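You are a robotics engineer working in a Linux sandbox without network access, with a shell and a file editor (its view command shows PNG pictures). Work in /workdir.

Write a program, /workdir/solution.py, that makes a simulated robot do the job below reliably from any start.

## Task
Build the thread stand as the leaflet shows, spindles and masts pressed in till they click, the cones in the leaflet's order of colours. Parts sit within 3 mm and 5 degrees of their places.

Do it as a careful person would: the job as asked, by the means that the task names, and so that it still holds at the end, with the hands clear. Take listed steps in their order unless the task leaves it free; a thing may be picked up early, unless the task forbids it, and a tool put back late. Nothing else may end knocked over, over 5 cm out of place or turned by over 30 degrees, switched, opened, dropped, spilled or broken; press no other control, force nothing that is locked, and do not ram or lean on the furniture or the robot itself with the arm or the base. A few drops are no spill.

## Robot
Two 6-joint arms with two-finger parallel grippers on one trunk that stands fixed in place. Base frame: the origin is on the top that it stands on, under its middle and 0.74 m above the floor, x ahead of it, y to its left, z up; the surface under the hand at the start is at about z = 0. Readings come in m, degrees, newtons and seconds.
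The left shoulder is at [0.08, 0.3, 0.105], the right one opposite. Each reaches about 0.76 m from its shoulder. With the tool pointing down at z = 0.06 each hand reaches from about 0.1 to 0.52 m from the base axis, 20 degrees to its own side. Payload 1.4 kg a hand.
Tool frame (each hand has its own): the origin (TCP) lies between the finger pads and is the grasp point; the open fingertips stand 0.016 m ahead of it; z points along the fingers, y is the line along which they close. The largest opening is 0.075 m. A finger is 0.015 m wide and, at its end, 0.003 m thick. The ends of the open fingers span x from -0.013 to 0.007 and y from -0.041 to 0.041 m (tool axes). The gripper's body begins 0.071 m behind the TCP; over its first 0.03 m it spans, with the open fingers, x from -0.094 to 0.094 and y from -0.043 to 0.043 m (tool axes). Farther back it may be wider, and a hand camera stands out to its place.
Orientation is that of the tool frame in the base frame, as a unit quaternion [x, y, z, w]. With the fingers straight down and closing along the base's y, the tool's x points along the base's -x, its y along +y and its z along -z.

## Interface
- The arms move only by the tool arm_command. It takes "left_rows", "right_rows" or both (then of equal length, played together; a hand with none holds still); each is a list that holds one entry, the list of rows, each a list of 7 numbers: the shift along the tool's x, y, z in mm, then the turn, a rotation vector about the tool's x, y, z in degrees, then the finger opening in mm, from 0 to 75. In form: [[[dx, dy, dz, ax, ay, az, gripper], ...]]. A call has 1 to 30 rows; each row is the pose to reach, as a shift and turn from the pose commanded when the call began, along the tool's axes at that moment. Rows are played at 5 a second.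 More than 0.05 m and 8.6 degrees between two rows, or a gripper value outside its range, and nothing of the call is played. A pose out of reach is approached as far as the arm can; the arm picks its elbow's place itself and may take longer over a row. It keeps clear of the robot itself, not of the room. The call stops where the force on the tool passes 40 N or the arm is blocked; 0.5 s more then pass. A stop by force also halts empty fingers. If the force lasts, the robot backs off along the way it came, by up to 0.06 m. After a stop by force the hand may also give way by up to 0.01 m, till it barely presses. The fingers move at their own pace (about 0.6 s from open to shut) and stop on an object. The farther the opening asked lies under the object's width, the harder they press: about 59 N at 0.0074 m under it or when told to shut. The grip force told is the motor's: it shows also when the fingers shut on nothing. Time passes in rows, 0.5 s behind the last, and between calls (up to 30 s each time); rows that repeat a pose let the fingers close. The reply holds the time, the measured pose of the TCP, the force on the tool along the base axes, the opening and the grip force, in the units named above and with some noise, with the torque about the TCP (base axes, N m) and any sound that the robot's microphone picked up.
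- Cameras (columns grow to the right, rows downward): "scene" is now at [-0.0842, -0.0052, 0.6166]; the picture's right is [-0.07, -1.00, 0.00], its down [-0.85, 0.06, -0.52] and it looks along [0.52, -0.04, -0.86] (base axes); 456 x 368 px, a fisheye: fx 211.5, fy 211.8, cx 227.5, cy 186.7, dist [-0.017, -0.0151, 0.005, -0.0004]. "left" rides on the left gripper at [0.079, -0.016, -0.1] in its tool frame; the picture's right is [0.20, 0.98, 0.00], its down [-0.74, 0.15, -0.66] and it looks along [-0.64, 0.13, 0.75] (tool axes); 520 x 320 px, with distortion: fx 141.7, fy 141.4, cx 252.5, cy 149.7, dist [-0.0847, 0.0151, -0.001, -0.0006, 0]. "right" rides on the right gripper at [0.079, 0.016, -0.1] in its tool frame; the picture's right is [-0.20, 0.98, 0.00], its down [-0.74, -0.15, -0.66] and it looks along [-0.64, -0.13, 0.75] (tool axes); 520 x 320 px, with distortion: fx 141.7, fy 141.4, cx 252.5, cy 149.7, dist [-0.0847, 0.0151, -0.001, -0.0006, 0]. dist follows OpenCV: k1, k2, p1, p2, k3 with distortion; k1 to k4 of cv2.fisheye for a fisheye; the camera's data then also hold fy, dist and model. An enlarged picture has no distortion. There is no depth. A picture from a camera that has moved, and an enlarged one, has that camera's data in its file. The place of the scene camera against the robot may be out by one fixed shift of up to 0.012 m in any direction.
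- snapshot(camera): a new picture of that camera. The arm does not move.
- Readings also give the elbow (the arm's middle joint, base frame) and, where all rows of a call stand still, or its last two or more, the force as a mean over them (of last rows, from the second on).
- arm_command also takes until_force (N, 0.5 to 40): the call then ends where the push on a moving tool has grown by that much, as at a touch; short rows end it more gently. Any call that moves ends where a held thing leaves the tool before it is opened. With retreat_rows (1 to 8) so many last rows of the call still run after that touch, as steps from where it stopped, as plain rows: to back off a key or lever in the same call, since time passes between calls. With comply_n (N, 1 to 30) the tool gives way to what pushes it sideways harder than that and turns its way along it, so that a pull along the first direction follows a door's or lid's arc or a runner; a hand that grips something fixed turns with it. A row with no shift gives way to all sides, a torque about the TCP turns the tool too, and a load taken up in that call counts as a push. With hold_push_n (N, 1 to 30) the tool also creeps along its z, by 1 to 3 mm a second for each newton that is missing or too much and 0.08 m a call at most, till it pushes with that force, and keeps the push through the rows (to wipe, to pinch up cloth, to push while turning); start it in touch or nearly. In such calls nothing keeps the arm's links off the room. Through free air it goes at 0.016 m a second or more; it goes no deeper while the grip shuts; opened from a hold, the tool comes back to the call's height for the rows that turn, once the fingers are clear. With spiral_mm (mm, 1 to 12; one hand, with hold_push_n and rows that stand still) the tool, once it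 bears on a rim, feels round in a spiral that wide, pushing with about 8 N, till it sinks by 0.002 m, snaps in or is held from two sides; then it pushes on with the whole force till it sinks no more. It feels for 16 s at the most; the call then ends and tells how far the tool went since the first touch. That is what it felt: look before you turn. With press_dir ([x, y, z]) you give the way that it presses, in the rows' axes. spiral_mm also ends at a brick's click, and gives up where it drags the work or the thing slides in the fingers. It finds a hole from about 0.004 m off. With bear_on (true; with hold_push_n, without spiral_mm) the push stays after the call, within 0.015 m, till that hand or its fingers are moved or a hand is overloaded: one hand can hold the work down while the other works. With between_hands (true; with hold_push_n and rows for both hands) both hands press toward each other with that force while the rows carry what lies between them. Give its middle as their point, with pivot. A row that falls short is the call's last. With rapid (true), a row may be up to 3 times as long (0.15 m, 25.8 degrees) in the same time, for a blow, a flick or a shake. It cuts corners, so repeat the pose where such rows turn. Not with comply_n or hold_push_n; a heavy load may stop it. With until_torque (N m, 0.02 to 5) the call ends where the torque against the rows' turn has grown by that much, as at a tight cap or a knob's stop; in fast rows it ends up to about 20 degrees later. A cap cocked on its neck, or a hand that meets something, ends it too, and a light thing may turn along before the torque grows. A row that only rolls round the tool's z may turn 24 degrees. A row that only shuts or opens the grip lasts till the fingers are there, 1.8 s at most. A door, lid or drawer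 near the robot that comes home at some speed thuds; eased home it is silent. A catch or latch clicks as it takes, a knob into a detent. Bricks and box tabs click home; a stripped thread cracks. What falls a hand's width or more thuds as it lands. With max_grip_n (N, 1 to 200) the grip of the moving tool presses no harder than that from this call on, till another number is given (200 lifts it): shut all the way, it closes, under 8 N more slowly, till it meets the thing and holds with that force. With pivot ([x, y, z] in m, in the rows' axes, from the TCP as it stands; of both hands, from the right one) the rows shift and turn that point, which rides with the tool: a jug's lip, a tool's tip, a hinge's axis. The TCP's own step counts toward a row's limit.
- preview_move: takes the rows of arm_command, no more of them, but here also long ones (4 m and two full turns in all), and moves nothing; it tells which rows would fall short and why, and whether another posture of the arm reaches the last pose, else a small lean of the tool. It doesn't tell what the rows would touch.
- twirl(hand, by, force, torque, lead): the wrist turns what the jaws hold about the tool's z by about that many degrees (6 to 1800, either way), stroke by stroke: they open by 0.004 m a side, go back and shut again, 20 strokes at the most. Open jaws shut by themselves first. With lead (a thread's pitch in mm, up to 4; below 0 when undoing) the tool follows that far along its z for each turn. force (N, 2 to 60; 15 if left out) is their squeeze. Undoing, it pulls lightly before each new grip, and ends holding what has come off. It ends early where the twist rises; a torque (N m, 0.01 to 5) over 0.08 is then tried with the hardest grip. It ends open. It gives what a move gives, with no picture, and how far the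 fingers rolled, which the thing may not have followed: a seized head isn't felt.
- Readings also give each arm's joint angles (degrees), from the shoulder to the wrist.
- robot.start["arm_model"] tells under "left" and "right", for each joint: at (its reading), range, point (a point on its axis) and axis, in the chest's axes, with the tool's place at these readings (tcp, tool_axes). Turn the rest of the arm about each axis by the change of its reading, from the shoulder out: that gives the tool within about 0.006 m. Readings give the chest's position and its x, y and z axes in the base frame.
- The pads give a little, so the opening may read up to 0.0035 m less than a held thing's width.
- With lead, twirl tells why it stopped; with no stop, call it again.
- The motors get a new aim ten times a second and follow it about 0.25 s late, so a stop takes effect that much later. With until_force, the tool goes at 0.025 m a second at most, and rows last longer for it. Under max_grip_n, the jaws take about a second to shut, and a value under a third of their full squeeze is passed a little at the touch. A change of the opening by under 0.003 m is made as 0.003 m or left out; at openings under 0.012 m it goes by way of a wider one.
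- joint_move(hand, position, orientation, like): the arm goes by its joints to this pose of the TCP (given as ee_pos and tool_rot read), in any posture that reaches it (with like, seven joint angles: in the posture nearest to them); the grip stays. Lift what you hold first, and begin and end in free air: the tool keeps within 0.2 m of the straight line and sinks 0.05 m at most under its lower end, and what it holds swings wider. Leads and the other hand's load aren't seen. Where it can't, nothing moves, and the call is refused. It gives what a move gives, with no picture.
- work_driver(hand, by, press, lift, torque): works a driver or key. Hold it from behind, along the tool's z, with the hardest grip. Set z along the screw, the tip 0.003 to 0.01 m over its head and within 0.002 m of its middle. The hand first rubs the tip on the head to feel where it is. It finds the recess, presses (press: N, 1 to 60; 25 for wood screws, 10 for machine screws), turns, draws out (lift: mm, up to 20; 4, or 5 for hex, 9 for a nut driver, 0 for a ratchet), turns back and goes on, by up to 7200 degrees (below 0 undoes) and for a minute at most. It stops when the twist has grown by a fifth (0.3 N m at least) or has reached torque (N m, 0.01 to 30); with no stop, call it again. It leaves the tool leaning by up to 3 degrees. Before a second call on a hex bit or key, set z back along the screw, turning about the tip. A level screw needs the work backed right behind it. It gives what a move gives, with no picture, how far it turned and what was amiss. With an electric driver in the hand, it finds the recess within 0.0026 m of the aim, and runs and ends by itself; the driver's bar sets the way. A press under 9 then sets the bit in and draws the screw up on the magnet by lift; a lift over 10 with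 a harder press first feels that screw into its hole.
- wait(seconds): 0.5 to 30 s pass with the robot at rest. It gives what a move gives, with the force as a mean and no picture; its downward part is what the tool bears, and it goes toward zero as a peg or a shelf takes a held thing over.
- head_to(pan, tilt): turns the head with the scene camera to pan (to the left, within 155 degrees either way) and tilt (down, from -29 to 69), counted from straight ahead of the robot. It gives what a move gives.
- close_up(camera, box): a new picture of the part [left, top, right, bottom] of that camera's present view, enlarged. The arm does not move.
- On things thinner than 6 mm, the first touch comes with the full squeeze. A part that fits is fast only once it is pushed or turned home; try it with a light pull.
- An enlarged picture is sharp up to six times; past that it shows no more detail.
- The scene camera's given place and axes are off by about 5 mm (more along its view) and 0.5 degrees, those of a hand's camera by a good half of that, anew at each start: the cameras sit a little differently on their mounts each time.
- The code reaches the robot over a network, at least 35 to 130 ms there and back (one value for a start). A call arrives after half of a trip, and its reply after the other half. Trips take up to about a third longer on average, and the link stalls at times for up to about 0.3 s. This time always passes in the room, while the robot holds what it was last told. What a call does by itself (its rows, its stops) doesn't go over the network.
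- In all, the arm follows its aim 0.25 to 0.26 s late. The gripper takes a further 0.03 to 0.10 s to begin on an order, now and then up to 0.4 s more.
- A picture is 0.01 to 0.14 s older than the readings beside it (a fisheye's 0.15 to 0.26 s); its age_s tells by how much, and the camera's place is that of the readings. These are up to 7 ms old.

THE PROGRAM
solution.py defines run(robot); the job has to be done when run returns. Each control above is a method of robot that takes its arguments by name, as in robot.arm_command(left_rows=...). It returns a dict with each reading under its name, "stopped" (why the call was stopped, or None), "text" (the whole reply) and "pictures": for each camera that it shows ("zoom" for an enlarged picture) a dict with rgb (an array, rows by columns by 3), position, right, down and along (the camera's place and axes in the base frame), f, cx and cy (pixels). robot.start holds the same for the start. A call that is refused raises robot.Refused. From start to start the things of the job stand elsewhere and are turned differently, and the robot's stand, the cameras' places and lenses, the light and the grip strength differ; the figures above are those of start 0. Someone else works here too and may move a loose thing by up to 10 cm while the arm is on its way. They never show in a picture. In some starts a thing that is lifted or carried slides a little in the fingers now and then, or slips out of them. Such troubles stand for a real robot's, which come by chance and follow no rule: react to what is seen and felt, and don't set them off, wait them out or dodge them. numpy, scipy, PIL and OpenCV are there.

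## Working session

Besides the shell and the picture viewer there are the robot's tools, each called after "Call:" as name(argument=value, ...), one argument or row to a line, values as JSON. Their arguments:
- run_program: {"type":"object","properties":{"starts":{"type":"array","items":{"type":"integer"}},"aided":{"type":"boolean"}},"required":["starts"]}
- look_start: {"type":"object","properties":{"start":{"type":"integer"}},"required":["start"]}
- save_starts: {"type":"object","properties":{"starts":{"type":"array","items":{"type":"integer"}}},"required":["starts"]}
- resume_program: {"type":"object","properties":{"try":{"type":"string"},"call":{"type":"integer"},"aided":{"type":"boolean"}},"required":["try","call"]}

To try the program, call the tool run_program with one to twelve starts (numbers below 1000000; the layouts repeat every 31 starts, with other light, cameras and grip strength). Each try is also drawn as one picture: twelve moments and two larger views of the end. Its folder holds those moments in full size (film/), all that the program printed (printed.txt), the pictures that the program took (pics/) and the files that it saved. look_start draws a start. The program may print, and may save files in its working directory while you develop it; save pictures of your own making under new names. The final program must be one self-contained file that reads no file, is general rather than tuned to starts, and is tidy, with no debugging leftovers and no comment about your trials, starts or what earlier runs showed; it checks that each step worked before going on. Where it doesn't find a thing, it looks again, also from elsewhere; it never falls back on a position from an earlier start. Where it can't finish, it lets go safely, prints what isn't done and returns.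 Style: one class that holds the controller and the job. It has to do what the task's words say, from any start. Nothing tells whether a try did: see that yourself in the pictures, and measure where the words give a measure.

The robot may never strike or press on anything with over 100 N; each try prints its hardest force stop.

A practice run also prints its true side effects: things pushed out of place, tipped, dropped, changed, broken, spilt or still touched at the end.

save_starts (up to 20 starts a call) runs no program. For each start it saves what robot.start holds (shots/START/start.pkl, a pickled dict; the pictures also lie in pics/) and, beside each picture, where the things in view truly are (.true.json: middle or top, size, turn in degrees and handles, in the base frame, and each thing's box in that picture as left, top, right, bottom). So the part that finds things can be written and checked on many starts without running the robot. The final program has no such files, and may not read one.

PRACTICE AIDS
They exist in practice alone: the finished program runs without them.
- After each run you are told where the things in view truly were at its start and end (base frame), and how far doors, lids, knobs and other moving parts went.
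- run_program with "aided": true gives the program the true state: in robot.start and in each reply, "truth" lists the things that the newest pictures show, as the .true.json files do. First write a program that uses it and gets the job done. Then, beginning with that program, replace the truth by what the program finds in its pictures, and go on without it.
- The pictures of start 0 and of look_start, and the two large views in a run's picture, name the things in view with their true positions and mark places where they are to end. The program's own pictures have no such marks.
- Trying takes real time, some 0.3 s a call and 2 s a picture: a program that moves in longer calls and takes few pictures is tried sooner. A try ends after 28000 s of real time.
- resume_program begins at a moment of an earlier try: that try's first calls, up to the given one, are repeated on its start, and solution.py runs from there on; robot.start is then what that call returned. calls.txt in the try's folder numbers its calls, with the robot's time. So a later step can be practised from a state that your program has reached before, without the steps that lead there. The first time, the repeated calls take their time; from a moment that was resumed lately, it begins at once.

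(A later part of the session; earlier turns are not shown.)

Call:
run_program(
  starts=[186,187,188,189,190,192,194,195,196,197,198,199],
)

```text
start 186: the program ran to its end; ended at 969 s after 855 calls; force stops 0; side effects: none; picture: runs/023_start186/film.png
truly, at the start (base frame, m): stand base middle [0.362, -0.108, 0.018], turned -90.0 degrees; cone holder middle [0.479, 0.061, 0.031], turned 14.0 degrees; machine cone middle [0.205, 0.073, 0.054], turned 69.0 degrees; cone holder middle [0.483, -0.034, 0.031], turned 0.0 degrees; machine cone middle [0.354, 0.225, 0.054], turned 32.0 degrees; cone holder middle [0.177, -0.208, 0.028], turned -135.0 degrees; machine cone middle [0.208, 0.205, 0.054], turned 154.0 degrees; cone holder middle [0.496, -0.106, 0.031], turned 115.0 degrees; machine cone middle [0.338, 0.127, 0.054], turned 150.0 degrees; cone holder middle [0.468, -0.217, 0.031], turned -156.0 degrees; machine cone middle [0.461, 0.208, 0.054], turned 71.0 degrees; guide bar middle [0.285, -0.067, 0.017], turned -90.0 degrees; spindle middle [0.248, -0.358, 0.071], turned 0.0 degrees; spindle middle [0.29, -0.358, 0.071], turned 0.0 degrees; spindle middle [0.332, -0.358, 0.071], turned 0.0 degrees; mast middle [0.458, -0.358, 0.104], turned 0.0 degrees
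truly, at the end (base frame, m): stand base middle [0.362, -0.108, 0.018], turned -90.0 degrees; cone holder middle [0.372, -0.049, 0.055], turned -5.0 degrees; machine cone middle [0.373, 0.01, 0.082], turned 59.0 degrees; cone holder middle [0.371, -0.108, 0.055], turned 5.0 degrees; machine cone middle [0.372, -0.048, 0.082], turned -18.0 degrees; cone holder middle [0.372, -0.224, 0.055], turned -112.0 degrees; machine cone middle [0.37, -0.107, 0.082], turned 135.0 degrees; cone holder middle [0.372, 0.008, 0.055], turned 148.0 degrees; machine cone middle [0.37, -0.167, 0.082], turned 160.0 degrees; cone holder middle [0.371, -0.166, 0.055], turned -122.0 degrees; machine cone middle [0.371, -0.224, 0.082], turned 71.0 degrees; guide bar middle [0.369, -0.11, 0.17], turned 90.0 degrees; mast middle [0.37, 0.046, 0.098], turned 50.0 degrees; mast middle [0.371, -0.264, 0.098], turned 61.0 degrees; pink banded cone middle [0.065, 0.605, 0.048], turned 0.0 degrees; orange banded cone middle [0.065, 0.527, 0.048], turned 70.0 degrees
the stand is built

start 187: the program ran to its end; ended at 1103 s after 858 calls; force stops 0; side effects: none; picture: runs/023_start187/film.png
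truly, at the start (base frame, m): stand base middle [0.359, -0.103, 0.018], turned -90.0 degrees; cone holder middle [0.178, -0.055, 0.029], turned -167.0 degrees; machine cone middle [0.461, -0.018, 0.054], turned -134.0 degrees; cone holder middle [0.522, 0.152, 0.031], turned 133.0 degrees; machine cone middle [0.463, 0.229, 0.054], turned 151.0 degrees; cone holder middle [0.48, -0.103, 0.031], turned 0.0 degrees; machine cone middle [0.121, 0.082, 0.019], turned -100.0 degrees; cone holder middle [0.53, -0.423, 0.031], turned 108.0 degrees; machine cone middle [0.233, 0.231, 0.054], turned -10.0 degrees; cone holder middle [0.365, -0.429, 0.031], turned -158.0 degrees; machine cone middle [0.38, 0.176, 0.054], turned 114.0 degrees; guide bar middle [0.245, -0.103, 0.024], turned -90.0 degrees; spindle middle [0.244, -0.353, 0.071], turned 0.0 degrees; spindle middle [0.286, -0.353, 0.071], turned 0.0 degrees; spindle middle [0.328, -0.353, 0.071], turned 0.0 degrees; spindle middle [0.37, -0.353, 0.071], turned 0.0 degrees
truly, at the end (base frame, m): stand base middle [0.359, -0.103, 0.018], turned -90.0 degrees; cone holder middle [0.367, -0.219, 0.055], turned -177.0 degrees; machine cone middle [0.368, 0.014, 0.082], turned -164.0 degrees; cone holder middle [0.368, 0.013, 0.055], turned 41.0 degrees; machine cone middle [0.367, -0.045, 0.082], turned 91.0 degrees; cone holder middle [0.368, -0.045, 0.055], turned 30.0 degrees; machine cone middle [0.368, -0.104, 0.082], turned 81.0 degrees; cone holder middle [0.368, -0.161, 0.055], turned 178.0 degrees; machine cone middle [0.369, -0.162, 0.082], turned -30.0 degrees; cone holder middle [0.368, -0.104, 0.055], turned -58.0 degrees; machine cone middle [0.366, -0.218, 0.082], turned 103.0 degrees; guide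 bar middle [0.369, -0.103, 0.17], turned -90.0 degrees; mast middle [0.369, 0.051, 0.098], turned 54.0 degrees; mast middle [0.369, -0.259, 0.098], turned 51.0 degrees; pink banded cone middle [0.065, 0.605, 0.048], turned 0.0 degrees; orange banded cone middle [0.065, 0.527, 0.048], turned 70.0 degrees
the stand is built

start 188: the program ran to its end; ended at 894 s after 788 calls; force stops 0; side effects: none; picture: runs/023_start188/film.png
truly, at the start (base frame, m): stand base middle [0.35, -0.106, 0.018], turned -90.0 degrees; cone holder middle [0.468, 0.103, 0.031], turned -18.0 degrees; machine cone middle [0.477, 0.202, 0.054], turned -5.0 degrees; cone holder middle [0.474, 0.038, 0.031], turned -167.0 degrees; machine cone middle [0.235, 0.21, 0.054], turned -122.0 degrees; cone holder middle [0.471, -0.105, 0.031], turned 0.0 degrees; machine cone middle [0.197, 0.133, 0.054], turned -8.0 degrees; cone holder middle [0.47, -0.032, 0.031], turned 174.0 degrees; machine cone middle [0.314, 0.124, 0.054], turned -95.0 degrees; cone holder middle [0.414, -0.446, 0.031], turned -75.0 degrees; machine cone middle [0.381, 0.189, 0.054], turned 112.0 degrees; guide bar middle [0.203, -0.078, 0.017], turned 112.0 degrees; spindle middle [0.236, -0.357, 0.071], turned 0.0 degrees; spindle middle [0.278, -0.357, 0.071], turned 0.0 degrees; spindle middle [0.32, -0.356, 0.071], turned 0.0 degrees; spindle middle [0.362, -0.356, 0.071], turned 0.0 degrees
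truly, at the end (base frame, m): stand base middle [0.35, -0.106, 0.018], turned -90.0 degrees; cone holder middle [0.359, 0.01, 0.055], turned -69.0 degrees; machine cone middle [0.359, 0.011, 0.082], turned -55.0 degrees; cone holder middle [0.359, -0.048, 0.055], turned 153.0 degrees; machine cone middle [0.359, -0.048, 0.082], turned -122.0 degrees; cone holder middle [0.359, -0.165, 0.055], turned 30.0 degrees; machine cone middle [0.358, -0.107, 0.082], turned -8.0 degrees; cone holder middle [0.359, -0.107, 0.055], turned -166.0 degrees; machine cone middle [0.36, -0.165, 0.082], turned -84.0 degrees; cone holder middle [0.359, -0.223, 0.055], turned 15.0 degrees; machine cone middle [0.36, -0.222, 0.082], turned 101.0 degrees; guide bar middle [0.359, -0.106, 0.17], turned 91.0 degrees; mast middle [0.358, 0.049, 0.098], turned 50.0 degrees; mast middle [0.36, -0.261, 0.098], turned 51.0 degrees; pink banded cone middle [0.065, 0.605, 0.048], turned 0.0 degrees; orange banded cone middle [0.065, 0.527, 0.048], turned 70.0 degrees
the stand is built

start 189: the program ran to its end; ended at 1045 s after 864 calls; force stops 0; side effects: none; picture: runs/023_start189/film.png
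truly, at the start (base frame, m): stand base middle [0.358, -0.1, 0.018], turned -90.0 degrees; cone holder middle [0.483, 0.105, 0.031], turned 113.0 degrees; machine cone middle [0.314, 0.125, 0.054], turned -115.0 degrees; cone holder middle [0.174, 0.003, 0.029], turned -173.0 degrees; machine cone middle [0.269, 0.212, 0.054], turned -101.0 degrees; cone holder middle [0.47, -0.137, 0.031], turned -33.0 degrees; machine cone middle [0.118, 0.137, 0.019], turned -89.0 degrees; cone holder middle [0.478, -0.271, 0.031], turned 148.0 degrees; machine cone middle [0.476, 0.233, 0.054], turned 152.0 degrees; cone holder middle [0.452, -0.436, 0.031], turned -176.0 degrees; machine cone middle [0.341, 0.194, 0.054], turned -165.0 degrees; guide bar middle [0.262, -0.101, 0.024], turned -86.0 degrees; spindle middle [0.244, -0.35, 0.071], turned 0.0 degrees; spindle middle [0.286, -0.35, 0.071], turned 0.0 degrees; spindle middle [0.328, -0.35, 0.071], turned 0.0 degrees; spindle middle [0.37, -0.35, 0.071], turned 0.0 degrees
truly, at the end (base frame, m): stand base middle [0.358, -0.1, 0.018], turned -90.0 degrees; cone holder middle [0.368, 0.016, 0.055], turned 63.0 degrees; machine cone middle [0.369, 0.017, 0.082], turned -153.0 degrees; cone holder middle [0.367, -0.158, 0.055], turned 175.0 degrees; machine cone middle [0.368, -0.043, 0.082], turned -171.0 degrees; cone holder middle [0.368, -0.043, 0.055], turned -33.0 degrees; machine cone middle [0.367, -0.1, 0.082], turned 172.0 degrees; cone holder middle [0.367, -0.1, 0.055], turned -131.0 degrees; machine cone middle [0.367, -0.158, 0.082], turned 95.0 degrees; cone holder middle [0.367, -0.216, 0.055], turned -136.0 degrees; machine cone middle [0.366, -0.216, 0.082], turned -171.0 degrees; guide bar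 middle [0.37, -0.101, 0.171], turned -90.0 degrees; mast middle [0.369, 0.055, 0.098], turned 50.0 degrees; mast middle [0.369, -0.255, 0.099], turned 51.0 degrees; pink banded cone middle [0.065, 0.605, 0.048], turned 0.0 degrees; orange banded cone middle [0.065, 0.527, 0.048], turned 70.0 degrees
the stand is built

start 190: the program ran to its end; ended at 1068 s after 916 calls; force stops 0; side effects: none; picture: runs/023_start190/film.png
truly, at the start (base frame, m): stand base middle [0.358, -0.1, 0.018], turned -90.0 degrees; cone holder middle [0.458, 0.062, 0.031], turned 177.0 degrees; machine cone middle [0.476, 0.233, 0.054], turned 156.0 degrees; cone holder middle [0.48, -0.027, 0.031], turned 0.0 degrees; machine cone middle [0.295, 0.212, 0.054], turned 50.0 degrees; cone holder middle [0.459, -0.239, 0.031], turned 42.0 degrees; machine cone middle [0.114, 0.092, 0.019], turned 92.0 degrees; cone holder middle [0.457, -0.115, 0.031], turned 150.0 degrees; machine cone middle [0.218, 0.208, 0.054], turned -173.0 degrees; machine cone middle [0.385, 0.247, 0.054], turned -37.0 degrees; guide bar middle [0.177, -0.17, 0.006], turned 90.0 degrees; spindle middle [0.244, -0.35, 0.071], turned 0.0 degrees; spindle middle [0.286, -0.35, 0.071], turned 0.0 degrees; spindle middle [0.328, -0.35, 0.071], turned 0.0 degrees; spindle middle [0.37, -0.35, 0.071], turned 0.0 degrees; mast middle [0.453, -0.344, 0.104], turned 1.0 degrees
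truly, at the end (base frame, m): stand base middle [0.358, -0.1, 0.018], turned -90.0 degrees; cone holder middle [0.369, 0.016, 0.055], turned 125.0 degrees; machine cone middle [0.37, 0.016, 0.082], turned 95.0 degrees; cone holder middle [0.368, -0.101, 0.055], turned 16.0 degrees; machine cone middle [0.369, -0.041, 0.082], turned -10.0 degrees; cone holder middle [0.368, -0.158, 0.055], turned 103.0 degrees; machine cone middle [0.369, -0.101, 0.082], turned 93.0 degrees; cone holder middle [0.369, -0.042, 0.055], turned 159.0 degrees; machine cone middle [0.368, -0.158, 0.082], turned 166.0 degrees; cone holder middle [0.367, -0.216, 0.055], turned -46.0 degrees; machine cone middle [0.366, -0.217, 0.082], turned -61.0 degrees; guide bar middle [0.37, -0.1, 0.17], turned 90.0 degrees; mast middle [0.369, 0.055, 0.098], turned 49.0 degrees; mast middle [0.369, -0.255, 0.098], turned 50.0 degrees; pink banded cone middle [0.065, 0.605, 0.048], turned 0.0 degrees; orange banded cone middle [0.065, 0.527, 0.048], turned 70.0 degrees
trying again: the fingers did not close on the spindle
trying again: the fingers did not close on the spindle
the stand is built

start 192: the program ran to its end; ended at 1301 s after 935 calls; force stops 0; side effects: none; picture: runs/023_start192/film.png
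truly, at the start (base frame, m): stand base middle [0.358, -0.1, 0.018], turned -90.0 degrees; cone holder middle [0.483, 0.213, 0.031], turned -133.0 degrees; machine cone middle [0.494, 0.088, 0.054], turned -1.0 degrees; cone holder middle [0.461, -0.037, 0.031], turned 141.0 degrees; machine cone middle [0.255, 0.33, 0.019], turned 2.0 degrees; cone holder middle [0.467, -0.175, 0.031], turned 47.0 degrees; machine cone middle [0.295, 0.159, 0.054], turned 76.0 degrees; cone holder middle [0.574, -0.41, 0.031], turned 121.0 degrees; machine cone middle [0.113, 0.088, 0.019], turned 101.0 degrees; cone holder middle [0.479, -0.271, 0.031], turned 85.0 degrees; machine cone middle [0.41, 0.149, 0.054], turned 11.0 degrees; guide bar middle [0.185, -0.121, 0.012], turned -76.0 degrees; spindle middle [0.244, -0.35, 0.071], turned 0.0 degrees; spindle middle [0.286, -0.35, 0.071], turned 0.0 degrees; spindle middle [0.328, -0.35, 0.071], turned 0.0 degrees; spindle middle [0.37, -0.35, 0.071], turned 0.0 degrees
truly, at the end (base frame, m): stand base middle [0.359, -0.1, 0.018], turned -90.0 degrees; cone holder middle [0.369, -0.216, 0.055], turned 164.0 degrees; machine cone middle [0.369, 0.017, 0.082], turned -40.0 degrees; cone holder middle [0.368, -0.042, 0.055], turned 121.0 degrees; machine cone middle [0.368, -0.042, 0.082], turned 155.0 degrees; cone holder middle [0.369, 0.016, 0.055], turned 77.0 degrees; machine cone middle [0.367, -0.1, 0.082], turned -12.0 degrees; cone holder middle [0.368, -0.158, 0.055], turned 180.0 degrees; machine cone middle [0.368, -0.159, 0.082], turned 129.0 degrees; cone holder middle [0.367, -0.1, 0.055], turned 165.0 degrees; machine cone middle [0.369, -0.217, 0.082], turned 1.0 degrees; guide bar middle [0.369, -0.101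, 0.17], turned -90.0 degrees; mast middle [0.368, 0.055, 0.098], turned 60.0 degrees; mast middle [0.369, -0.256, 0.098], turned 50.0 degrees; pink banded cone middle [0.065, 0.605, 0.048], turned 0.0 degrees; orange banded cone middle [0.065, 0.527, 0.048], turned 70.0 degrees
trying again: the right arm stopped: stopped in row 6 (right hand): the held thing left the tool; the commanded pose is now the measured one
trying again: the left arm stopped: stopped in row 5 (left hand): the held thing left the tool; the commanded pose is now the measured one
the stand is built

start 194: the program ran to its end; ended at 1038 s after 883 calls; force stops 0; side effects: none; picture: runs/023_start194/film.png
truly, at the start (base frame, m): stand base middle [0.345, -0.103, 0.018], turned -89.0 degrees; cone holder middle [0.485, -0.164, 0.031], turned -10.0 degrees; machine cone middle [0.42, 0.14, 0.054], turned 129.0 degrees; cone holder middle [0.455, -0.07, 0.031], turned -33.0 degrees; machine cone middle [0.311, 0.325, 0.019], turned 170.0 degrees; cone holder middle [0.439, 0.23, 0.031], turned 23.0 degrees; machine cone middle [0.237, 0.13, 0.054], turned 101.0 degrees; cone holder middle [0.17, -0.242, 0.029], turned -27.0 degrees; machine cone middle [0.324, 0.15, 0.054], turned -16.0 degrees; cone holder middle [0.476, -0.268, 0.031], turned 151.0 degrees; machine cone middle [0.193, 0.218, 0.054], turned 76.0 degrees; guide bar middle [0.231, -0.105, 0.024], turned -89.0 degrees; spindle middle [0.235, -0.355, 0.071], turned 1.0 degrees; spindle middle [0.277, -0.355, 0.071], turned 1.0 degrees; spindle middle [0.319, -0.354, 0.071], turned 1.0 degrees; mast middle [0.445, -0.351, 0.104], turned 1.0 degrees
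truly, at the end (base frame, m): stand base middle [0.345, -0.103, 0.018], turned -89.0 degrees; cone holder middle [0.354, -0.045, 0.055], turned 12.0 degrees; machine cone middle [0.353, 0.014, 0.082], turned 89.0 degrees; cone holder middle [0.356, -0.161, 0.055], turned -23.0 degrees; machine cone middle [0.353, -0.046, 0.082], turned 74.0 degrees; cone holder middle [0.357, -0.219, 0.055], turned -54.0 degrees; machine cone middle [0.354, -0.102, 0.082], turned 93.0 degrees; cone holder middle [0.352, 0.013, 0.055], turned 89.0 degrees; machine cone middle [0.356, -0.161, 0.082], turned -15.0 degrees; cone holder middle [0.354, -0.102, 0.055], turned -138.0 degrees; machine cone middle [0.357, -0.219, 0.082], turned 47.0 degrees; guide bar middle [0.355, -0.103, 0.17], turned -89.0 degrees; mast middle [0.351, 0.052, 0.098], turned 41.0 degrees; mast middle [0.358, -0.258, 0.098], turned 52.0 degrees; pink banded cone middle [0.065, 0.605, 0.048], turned 0.0 degrees; orange banded cone middle [0.065, 0.527, 0.048], turned 70.0 degrees
the stand is built

start 195: the program ran to its end; ended at 1147 s after 955 calls; force stops 0; side effects: none; picture: runs/023_start195/film.png
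truly, at the start (base frame, m): stand base middle [0.351, -0.117, 0.018], turned -88.0 degrees; cone holder middle [0.447, 0.029, 0.031], turned 148.0 degrees; machine cone middle [0.432, 0.215, 0.054], turned 32.0 degrees; cone holder middle [0.47, -0.04, 0.031], turned 2.0 degrees; machine cone middle [0.181, 0.083, 0.054], turned 135.0 degrees; cone holder middle [0.473, -0.113, 0.031], turned 2.0 degrees; machine cone middle [0.445, 0.127, 0.054], turned -82.0 degrees; cone holder middle [0.476, -0.186, 0.031], turned 2.0 degrees; machine cone middle [0.21, 0.299, 0.019], turned -179.0 degrees; cone holder middle [0.587, -0.407, 0.031], turned -110.0 degrees; machine cone middle [0.356, 0.195, 0.054], turned -158.0 degrees; guide bar middle [0.248, -0.148, 0.024], turned -92.0 degrees; spindle middle [0.246, -0.372, 0.071], turned 2.0 degrees; spindle middle [0.288, -0.37, 0.071], turned 2.0 degrees; spindle middle [0.33, -0.368, 0.071], turned 2.0 degrees; spindle middle [0.372, -0.367, 0.071], turned 2.0 degrees
truly, at the end (base frame, m): stand base middle [0.351, -0.117, 0.018], turned -88.0 degrees; cone holder middle [0.356, -0.001, 0.055], turned 100.0 degrees; machine cone middle [0.357, -0.001, 0.082], turned -26.0 degrees; cone holder middle [0.36, -0.117, 0.055], turned 24.0 degrees; machine cone middle [0.359, -0.06, 0.082], turned 127.0 degrees; cone holder middle [0.363, -0.175, 0.055], turned 15.0 degrees; machine cone middle [0.36, -0.117, 0.082], turned -70.0 degrees; cone holder middle [0.359, -0.059, 0.055], turned 34.0 degrees; machine cone middle [0.363, -0.174, 0.082], turned 63.0 degrees; cone holder middle [0.366, -0.233, 0.055], turned -101.0 degrees; machine cone middle [0.366, -0.234, 0.082], turned -177.0 degrees; guide bar middle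 [0.36, -0.119, 0.17], turned -88.0 degrees; mast middle [0.355, 0.037, 0.098], turned 62.0 degrees; mast middle [0.367, -0.273, 0.098], turned 52.0 degrees; pink banded cone middle [0.065, 0.605, 0.048], turned 0.0 degrees; orange banded cone middle [0.065, 0.527, 0.048], turned 70.0 degrees
trying again: the left arm stopped: stopped in row 5 (left hand): the held thing left the tool; the commanded pose is now the measured one
the stand is built

start 196: the program ran to its end; ended at 1815 s after 1795 calls; force stops 0; side effects: none; picture: runs/023_start196/film.png
truly, at the start (base frame, m): stand base middle [0.358, -0.1, 0.018], turned -90.0 degrees; cone holder middle [0.48, 0.046, 0.031], turned 0.0 degrees; machine cone middle [0.128, 0.161, 0.019], turned 90.0 degrees; cone holder middle [0.47, -0.216, 0.031], turned 34.0 degrees; machine cone middle [0.423, 0.222, 0.054], turned -117.0 degrees; cone holder middle [0.478, -0.066, 0.031], turned -17.0 degrees; machine cone middle [0.226, 0.132, 0.054], turned 166.0 degrees; cone holder middle [0.445, -0.416, 0.031], turned 179.0 degrees; machine cone middle [0.335, 0.135, 0.054], turned 150.0 degrees; cone holder middle [0.57, -0.373, 0.031], turned 95.0 degrees; machine cone middle [0.501, 0.166, 0.054], turned -113.0 degrees; guide bar middle [0.245, -0.1, 0.024], turned -90.0 degrees; spindle middle [0.244, -0.35, 0.071], turned 0.0 degrees; spindle middle [0.286, -0.35, 0.071], turned 0.0 degrees; spindle middle [0.328, -0.35, 0.071], turned 0.0 degrees; mast middle [0.45, -0.346, 0.104], turned 0.0 degrees
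truly, at the end (base frame, m): stand base middle [0.359, -0.1, 0.018], turned -90.0 degrees; cone holder middle [0.368, -0.157, 0.055], turned -41.0 degrees; machine cone middle [0.367, 0.016, 0.082], turned -155.0 degrees; cone holder middle [0.368, -0.042, 0.055], turned 87.0 degrees; machine cone middle [0.368, -0.041, 0.082], turned -167.0 degrees; cone holder middle [0.368, 0.016, 0.055], turned -7.0 degrees; machine cone middle [0.367, -0.1, 0.082], turned 166.0 degrees; cone holder middle [0.368, -0.099, 0.055], turned -102.0 degrees; machine cone middle [0.368, -0.157, 0.082], turned 149.0 degrees; cone holder middle [0.369, -0.216, 0.055], turned 80.0 degrees; machine cone middle [0.369, -0.217, 0.082], turned -95.0 degrees; guide bar middle [0.367, -0.104, 0.17], turned -90.0 degrees; mast middle [0.368, 0.053, 0.098], turned 62.0 degrees; mast middle [0.368, -0.257, 0.098], turned 55.0 degrees; pink banded cone middle [0.065, 0.605, 0.048], turned 0.0 degrees; orange banded cone middle [0.065, 0.527, 0.048], turned 70.0 degrees
trying again: the fingers did not close on the spindle
trying again: the right arm stopped: stopped in row 3 (right hand): the held thing left the tool; the commanded pose is now the measured one
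trying again: the fingers did not close on the spindle
trying again: the fingers did not close on the spindle
trying again: a spindle is not where it was
trying again: a spindle is not where it was
trying again: a free place does not go in
trying again: the spindle cannot be put down in this grip
trying again: a holder is not where it was
the stand is built

start 197: the program ran to its end; ended at 1099 s after 1034 calls; force stops 0; side effects: none; picture: runs/023_start197/film.png
truly, at the start (base frame, m): stand base middle [0.339, 0.1, 0.018], turned -87.0 degrees; cone holder middle [0.454, 0.251, 0.031], turned 3.0 degrees; machine cone middle [0.385, 0.337, 0.054], turned 3.0 degrees; cone holder middle [0.464, 0.192, 0.031], turned -167.0 degrees; machine cone middle [0.319, 0.334, 0.054], turned -73.0 degrees; cone holder middle [0.442, 0.046, 0.031], turned 82.0 degrees; machine cone middle [0.195, 0.359, 0.054], turned -109.0 degrees; cone holder middle [0.446, -0.026, 0.031], turned 130.0 degrees; machine cone middle [0.46, 0.393, 0.054], turned 57.0 degrees; cone holder middle [0.551, -0.217, 0.031], turned -101.0 degrees; machine cone middle [0.34, 0.442, 0.054], turned 172.0 degrees; guide bar middle [0.161, 0.088, 0.017], turned -118.0 degrees; spindle middle [0.278, -0.153, 0.071], turned 3.0 degrees; spindle middle [0.32, -0.151, 0.071], turned 3.0 degrees; spindle middle [0.362, -0.15, 0.071], turned 3.0 degrees; spindle middle [0.404, -0.148, 0.071], turned 3.0 degrees
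truly, at the end (base frame, m): stand base middle [0.339, 0.1, 0.018], turned -87.0 degrees; cone holder middle [0.345, 0.158, 0.055], turned -65.0 degrees; machine cone middle [0.341, 0.216, 0.082], turned -55.0 degrees; cone holder middle [0.342, 0.216, 0.055], turned 156.0 degrees; machine cone middle [0.345, 0.159, 0.082], turned -127.0 degrees; cone holder middle [0.348, 0.1, 0.055], turned 64.0 degrees; machine cone middle [0.347, 0.101, 0.082], turned 122.0 degrees; cone holder middle [0.353, -0.015, 0.055], turned 152.0 degrees; machine cone middle [0.351, 0.044, 0.082], turned -20.0 degrees; cone holder middle [0.351, 0.043, 0.055], turned -22.0 degrees; machine cone middle [0.353, -0.014, 0.082], turned 75.0 degrees; guide bar middle [0.348, 0.1, 0.171], turned -88.0 degrees; mast middle [0.341, 0.255, 0.098], turned 15.0 degrees; mast middle [0.355, -0.055, 0.099], turned 78.0 degrees; orange banded cone middle [0.065, 0.727, 0.048], turned 70.0 degrees; pink banded cone middle [0.065, 0.805, 0.048], turned 0.0 degrees
trying again: a holder is not where it was
the stand is built

start 198: the program ran to its end; ended at 878 s after 811 calls; force stops 0; side effects: none; picture: runs/023_start198/film.png
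truly, at the start (base frame, m): stand base middle [0.358, -0.15, 0.018], turned -90.0 degrees; cone holder middle [0.485, 0.034, 0.031], turned 145.0 degrees; machine cone middle [0.263, 0.173, 0.054], turned 127.0 degrees; cone holder middle [0.48, -0.077, 0.031], turned 0.0 degrees; machine cone middle [0.35, 0.198, 0.054], turned -129.0 degrees; cone holder middle [0.467, -0.153, 0.031], turned -14.0 degrees; machine cone middle [0.255, 0.085, 0.054], turned 100.0 degrees; cone holder middle [0.578, -0.406, 0.031], turned 87.0 degrees; machine cone middle [0.413, 0.12, 0.054], turned -82.0 degrees; cone holder middle [0.464, -0.317, 0.031], turned -112.0 degrees; machine cone middle [0.492, 0.16, 0.054], turned -163.0 degrees; guide bar middle [0.185, -0.099, 0.011], turned 96.0 degrees; spindle middle [0.244, -0.4, 0.071], turned 0.0 degrees; spindle middle [0.286, -0.4, 0.071], turned 0.0 degrees; spindle middle [0.328, -0.4, 0.071], turned 0.0 degrees; mast middle [0.454, -0.4, 0.104], turned 0.0 degrees
truly, at the end (base frame, m): stand base middle [0.359, -0.15, 0.018], turned -90.0 degrees; cone holder middle [0.368, -0.034, 0.055], turned 88.0 degrees; machine cone middle [0.367, -0.034, 0.082], turned 128.0 degrees; cone holder middle [0.368, -0.093, 0.055], turned 13.0 degrees; machine cone middle [0.368, -0.094, 0.082], turned 171.0 degrees; cone holder middle [0.367, -0.15, 0.055], turned 13.0 degrees; machine cone middle [0.367, -0.149, 0.082], turned 99.0 degrees; cone holder middle [0.368, -0.266, 0.055], turned 65.0 degrees; machine cone middle [0.368, -0.208, 0.082], turned -77.0 degrees; cone holder middle [0.369, -0.208, 0.055], turned -42.0 degrees; machine cone middle [0.368, -0.266, 0.082], turned -162.0 degrees; guide bar middle [0.37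, -0.151, 0.17], turned 90.0 degrees; mast middle [0.368, 0.005, 0.098], turned 30.0 degrees; mast middle [0.369, -0.305, 0.098], turned 50.0 degrees; pink banded cone middle [0.065, 0.555, 0.048], turned 0.0 degrees; orange banded cone middle [0.065, 0.477, 0.048], turned 70.0 degrees
the stand is built

start 199: the program ran to its end; ended at 877 s after 809 calls; force stops 0; side effects: none; picture: runs/023_start199/film.png
truly, at the start (base frame, m): stand base middle [0.351, -0.106, 0.018], turned -89.0 degrees; cone holder middle [0.471, 0.041, 0.031], turned 1.0 degrees; machine cone middle [0.351, 0.312, 0.019], turned -163.0 degrees; cone holder middle [0.279, 0.143, 0.031], turned 99.0 degrees; machine cone middle [0.233, 0.214, 0.054], turned 125.0 degrees; cone holder middle [0.491, -0.03, 0.031], turned 6.0 degrees; machine cone middle [0.185, 0.067, 0.054], turned 75.0 degrees; cone holder middle [0.462, -0.113, 0.031], turned 93.0 degrees; machine cone middle [0.475, 0.176, 0.054], turned 152.0 degrees; cone holder middle [0.386, -0.432, 0.031], turned 114.0 degrees; machine cone middle [0.347, 0.116, 0.054], turned 66.0 degrees; guide bar middle [0.237, -0.108, 0.024], turned -89.0 degrees; spindle middle [0.239, -0.358, 0.071], turned 1.0 degrees; spindle middle [0.281, -0.357, 0.071], turned 1.0 degrees; spindle middle [0.323, -0.357, 0.071], turned 1.0 degrees; spindle middle [0.365, -0.356, 0.071], turned 1.0 degrees
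truly, at the end (base frame, m): stand base middle [0.351, -0.106, 0.018], turned -89.0 degrees; cone holder middle [0.361, -0.222, 0.055], turned -43.0 degrees; machine cone middle [0.36, 0.011, 0.082], turned -55.0 degrees; cone holder middle [0.359, 0.01, 0.055], turned 50.0 degrees; machine cone middle [0.36, -0.048, 0.082], turned 74.0 degrees; cone holder middle [0.359, -0.048, 0.055], turned -48.0 degrees; machine cone middle [0.361, -0.106, 0.082], turned 74.0 degrees; cone holder middle [0.36, -0.106, 0.055], turned 103.0 degrees; machine cone middle [0.362, -0.164, 0.082], turned 155.0 degrees; cone holder middle [0.361, -0.164, 0.055], turned -130.0 degrees; machine cone middle [0.36, -0.222, 0.082], turned 75.0 degrees; guide bar middle [0.362, -0.107, 0.17], turned -89.0 degrees; mast middle [0.359, 0.049, 0.098], turned 50.0 degrees; mast middle [0.362, -0.262, 0.098], turned 50.0 degrees; pink banded cone middle [0.065, 0.605, 0.048], turned 0.0 degrees; orange banded cone middle [0.065, 0.527, 0.048], turned 70.0 degrees
the stand is built
```

```bash
cd /workdir; ls runs/023_start196 runs/023_start196/film; head -c 600 runs/023_start196/printed.txt; for d in runs/022_start*; do grep " END " $d/log.txt | cut -c1-520; done
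```

```text
runs/023_start196:
calls.txt
film
film.png
pics
printed.txt
solution.py

runs/023_start196/film:
00_0s.png
01_53s.png
02_104s.png
03_170s.png
04_262s.png
05_417s.png
06_654s.png
07_805s.png
08_1001s.png
09_1244s.png
10_1529s.png
11_1815s.png
trying again: the fingers did not close on the spindle
trying again: the right arm stopped: stopped in row 3 (right hand): the held thing left the tool; the commanded pose is now the measured one
trying again: the fingers did not close on the spindle
trying again: the fingers did not close on the spindle
trying again: a spindle is not where it was
trying again: a spindle is not where it was
trying again: a free place does not go in
trying again: the spindle cannot be put down in this grip
trying again: a holder is not where it was
the stand is built
1114 END holder [ 0. -116. 25.] 0 | cone [ -1. 116. 52.] 0 | holder [ 0. 116. 25.] 0 | cone [ 1. 59. 52.] 0 | holder [ 0. -57. 25.] 0 | cone [-1. 1. 52.] 0 | holder [ 0. 0. 25.] 0 | cone [ 0. -58. 52.] 0 | holder [ 1. 58. 25.] 0 | cone [ -1. -115. 52.] 0 | bar [ 1. 1. 140.] 0 | spindle [ 0. 116. 35.] 0 | spindle [ 1. 58. 35.] 1 | spindle [ 1. 0. 35.] 0 | mast [ 0. 155. 68.] 0
1448 END holder [ 0. 117. 25.] 0 | cone [ -1. 117. 52.] 0 | holder [ 1. -58. 25.] 0 | cone [ 0. 58. 52.] 0 | holder [ 0. 58. 25.] 0 | cone [ 0. 0. 52.] 0 | holder [ 0. 0. 25.] 0 | cone [ 1. -59. 52.] 0 | holder [ 0. -116. 25.] 0 | cone [ 0. -116. 52.] 0 | bar [-106. -1. -6.] 0 | spindle [ 0. 116. 35.] 0 | spindle [ 0. 58. 35.] 0 | spindle [ 0. 0. 35.] 0 | spindle [ 0. -58. 35.] 0
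1007 END holder [ 0. -116. 25.] 0 | cone [ 1. 116. 52.] 0 | holder [ 1. 58. 25.] 0 | cone [ 0. 58. 52.] 0 | holder [ 1. 116. 25.] 0 | cone [ 1. -1. 52.] 0 | holder [ 0. -58. 25.] 0 | cone [ 0. -58. 52.] 0 | holder [ 0. 0. 25.] 0 | cone [ 1. -117. 52.] 0 | bar [ 2. 0. 140.] 1 | spindle [ 0. 116. 35.] 0 | spindle [ 0. 58. 35.] 0 | spindle [ 0. 0. 35.] 0 | spindle [ 0. -58. 35.] 0
1276 END holder [ 92. 143. 1.] 0 | cone [ 84. 329. 24.] 0 | holder [113. 73. 1.] 0 | cone [-172. 206. 24.] 0 | holder [113. -0. 1.] 0 | cone [ 94. 241. 24.] 0 | holder [114. -73. 1.] 0 | cone [-135. 421. -11.] 95 | holder [ 217. -298. 1.] 0 | cone [ 7. 312. 24.] 0 | bar [-113. -27. -6.] 0 | spindle [-115. -354. -27.] 90 | spindle [ 0. 116. 35.] 0 | spindle [ 1. 58. 35.] 0 | spindle [ 1. -0. 35.] 0
 952 END holder [ 1. 59. 25.] 0 | cone [ 0. 116. 52.] 0 | holder [ 1. 0. 25.] 0 | cone [ 1. 59. 52.] 0 | holder [ 0. 116. 25.] 0 | cone [ 1. 1. 52.] 0 | holder [ 2. -58. 25.] 0 | cone [ 1. -58. 52.] 0 | holder [ 1. -117. 25.] 0 | cone [ 2. -117. 52.] 0 | bar [ 1. -1. 140.] 0 | spindle [ 1. 116. 36.] 0 | spindle [ 1. 58. 35.] 0 | spindle [ 1. 0. 35.] 0 | spindle [ 1. -58. 35.] 0
 829 END holder [ 0. 1. 25.] 0 | cone [ 0. 116. 52.] 0 | holder [ 1. 116. 25.] 0 | cone [ 0. 59. 52.] 0 | holder [ 1. 59. 25.] 0 | cone [-1. 1. 52.] 0 | holder [ 1. -58. 25.] 0 | cone [ 0. -57. 52.] 0 | holder [ -1. -117. 25.] 0 | cone [ 0. -117. 52.] 0 | bar [ 0. 1. 140.] 0 | spindle [ 1. 58. 35.] 0 | spindle [ 0. -117. 35.] 0 | spindle [ 0. -0. 35.] 0 | spindle [ 0. -59. 35.] 0
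1229 END holder [ 1. 116. 25.] 0 | cone [ 1. 117. 52.] 0 | holder [ -1. -117. 25.] 0 | cone [ 2. 57. 52.] 0 | holder [ 1. 58. 25.] 0 | cone [ 0. 1. 52.] 0 | holder [ 0. -0. 25.] 0 | cone [ 1. -59. 52.] 0 | holder [ 1. -59. 25.] 0 | cone [ -1. -117. 52.] 0 | bar [-48. -24. 6.] 0 | spindle [ 1. 116. 35.] 0 | spindle [ 1. 58. 35.] 0 | spindle [ -1. -116. 35.] 0 | spindle [ 0. -0. 35.] 0
 937 END holder [ -1. -116. 25.] 0 | cone [ 0. 116. 52.] 0 | holder [ 1. 116. 25.] 0 | cone [ 0. 59. 52.] 0 | holder [ 1. 59. 25.] 0 | cone [ 2. -1. 52.] 0 | holder [ 1. -58. 25.] 0 | cone [ 1. -59. 52.] 0 | holder [ 1. -0. 25.] 0 | cone [ -1. -115. 52.] 0 | bar [ 0. -3. 140.] 0 | spindle [ 1. 116. 35.] 0 | spindle [ 1. 58. 35.] 0 | spindle [ 1. -0. 35.] 0 | spindle [ 0. -58. 35.] 0
 937 END holder [ 2. -58. 25.] 0 | cone [ -1. 115. 52.] 0 | holder [ 0. 116. 25.] 0 | cone [ 2. 57. 52.] 0 | holder [ 1. 57. 25.] 0 | cone [ 1. 0. 52.] 0 | holder [ 2. 0. 25.] 0 | cone [ 3. -58. 52.] 0 | holder [ 2. -116. 25.] 0 | cone [ 2. -116. 52.] 0 | bar [ 1. -2. 140.] 0 | spindle [ 2. -116. 35.] 0 | spindle [ 0. 116. 35.] 0 | spindle [ 1. 58. 35.] 0 | mast [ 3. -156. 68.] 1
1005 END holder [ 0. 117. 25.] 0 | cone [ 0. 117. 52.] 0 | holder [ 0. -116. 25.] 0 | cone [ 1. 58. 52.] 0 | holder [ 1. 58. 25.] 0 | cone [ 0. 1. 52.] 0 | holder [ 1. -57. 25.] 0 | cone [ 1. -58. 52.] 0 | holder [ 0. 0. 25.] 0 | cone [ 0. -116. 52.] 0 | bar [ 1. 0. 140.] 0 | spindle [ 1. 116. 35.] 0 | spindle [ 1. 58. 35.] 0 | spindle [ 1. 0. 35.] 0 | mast [ 1. 155. 68.] 0
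1289 END holder [ 1. 116. 25.] 0 | cone [ 2. 117. 52.] 0 | holder [ 0. 58. 25.] 0 | cone [ 1. 58. 52.] 0 | holder [ 0. -116. 25.] 0 | cone [ 0. 0. 52.] 0 | holder [ 1. -58. 25.] 0 | cone [ 1. -58. 52.] 0 | holder [ 0. 0. 25.] 0 | cone [ 1. -116. 52.] 0 | bar [ 0. 0. 140.] 0 | spindle [ 1. 116. 35.] 0 | spindle [ 1. 58. 35.] 0 | spindle [ 1. 0. 35.] 0 | spindle [ 1. -116. 35.] 0
1064 END holder [ 0. 116. 25.] 0 | cone [ 0. 116. 52.] 0 | holder [ 2. -116. 25.] 0 | cone [ 0. 56. 52.] 0 | holder [ 0. 58. 25.] 0 | cone [ 1. 0. 52.] 0 | holder [ 0. 0. 25.] 0 | cone [ 2. -59. 52.] 0 | holder [ 1. -59. 25.] 0 | cone [ 2. -116. 52.] 0 | bar [-168. -23. -18.] 0 | spindle [ -1. 115. 35.] 0 | spindle [ 0. 57. 36.] 0 | spindle [ 0. -1. 35.] 0 | mast [ -0. 154. 68.] 0
```

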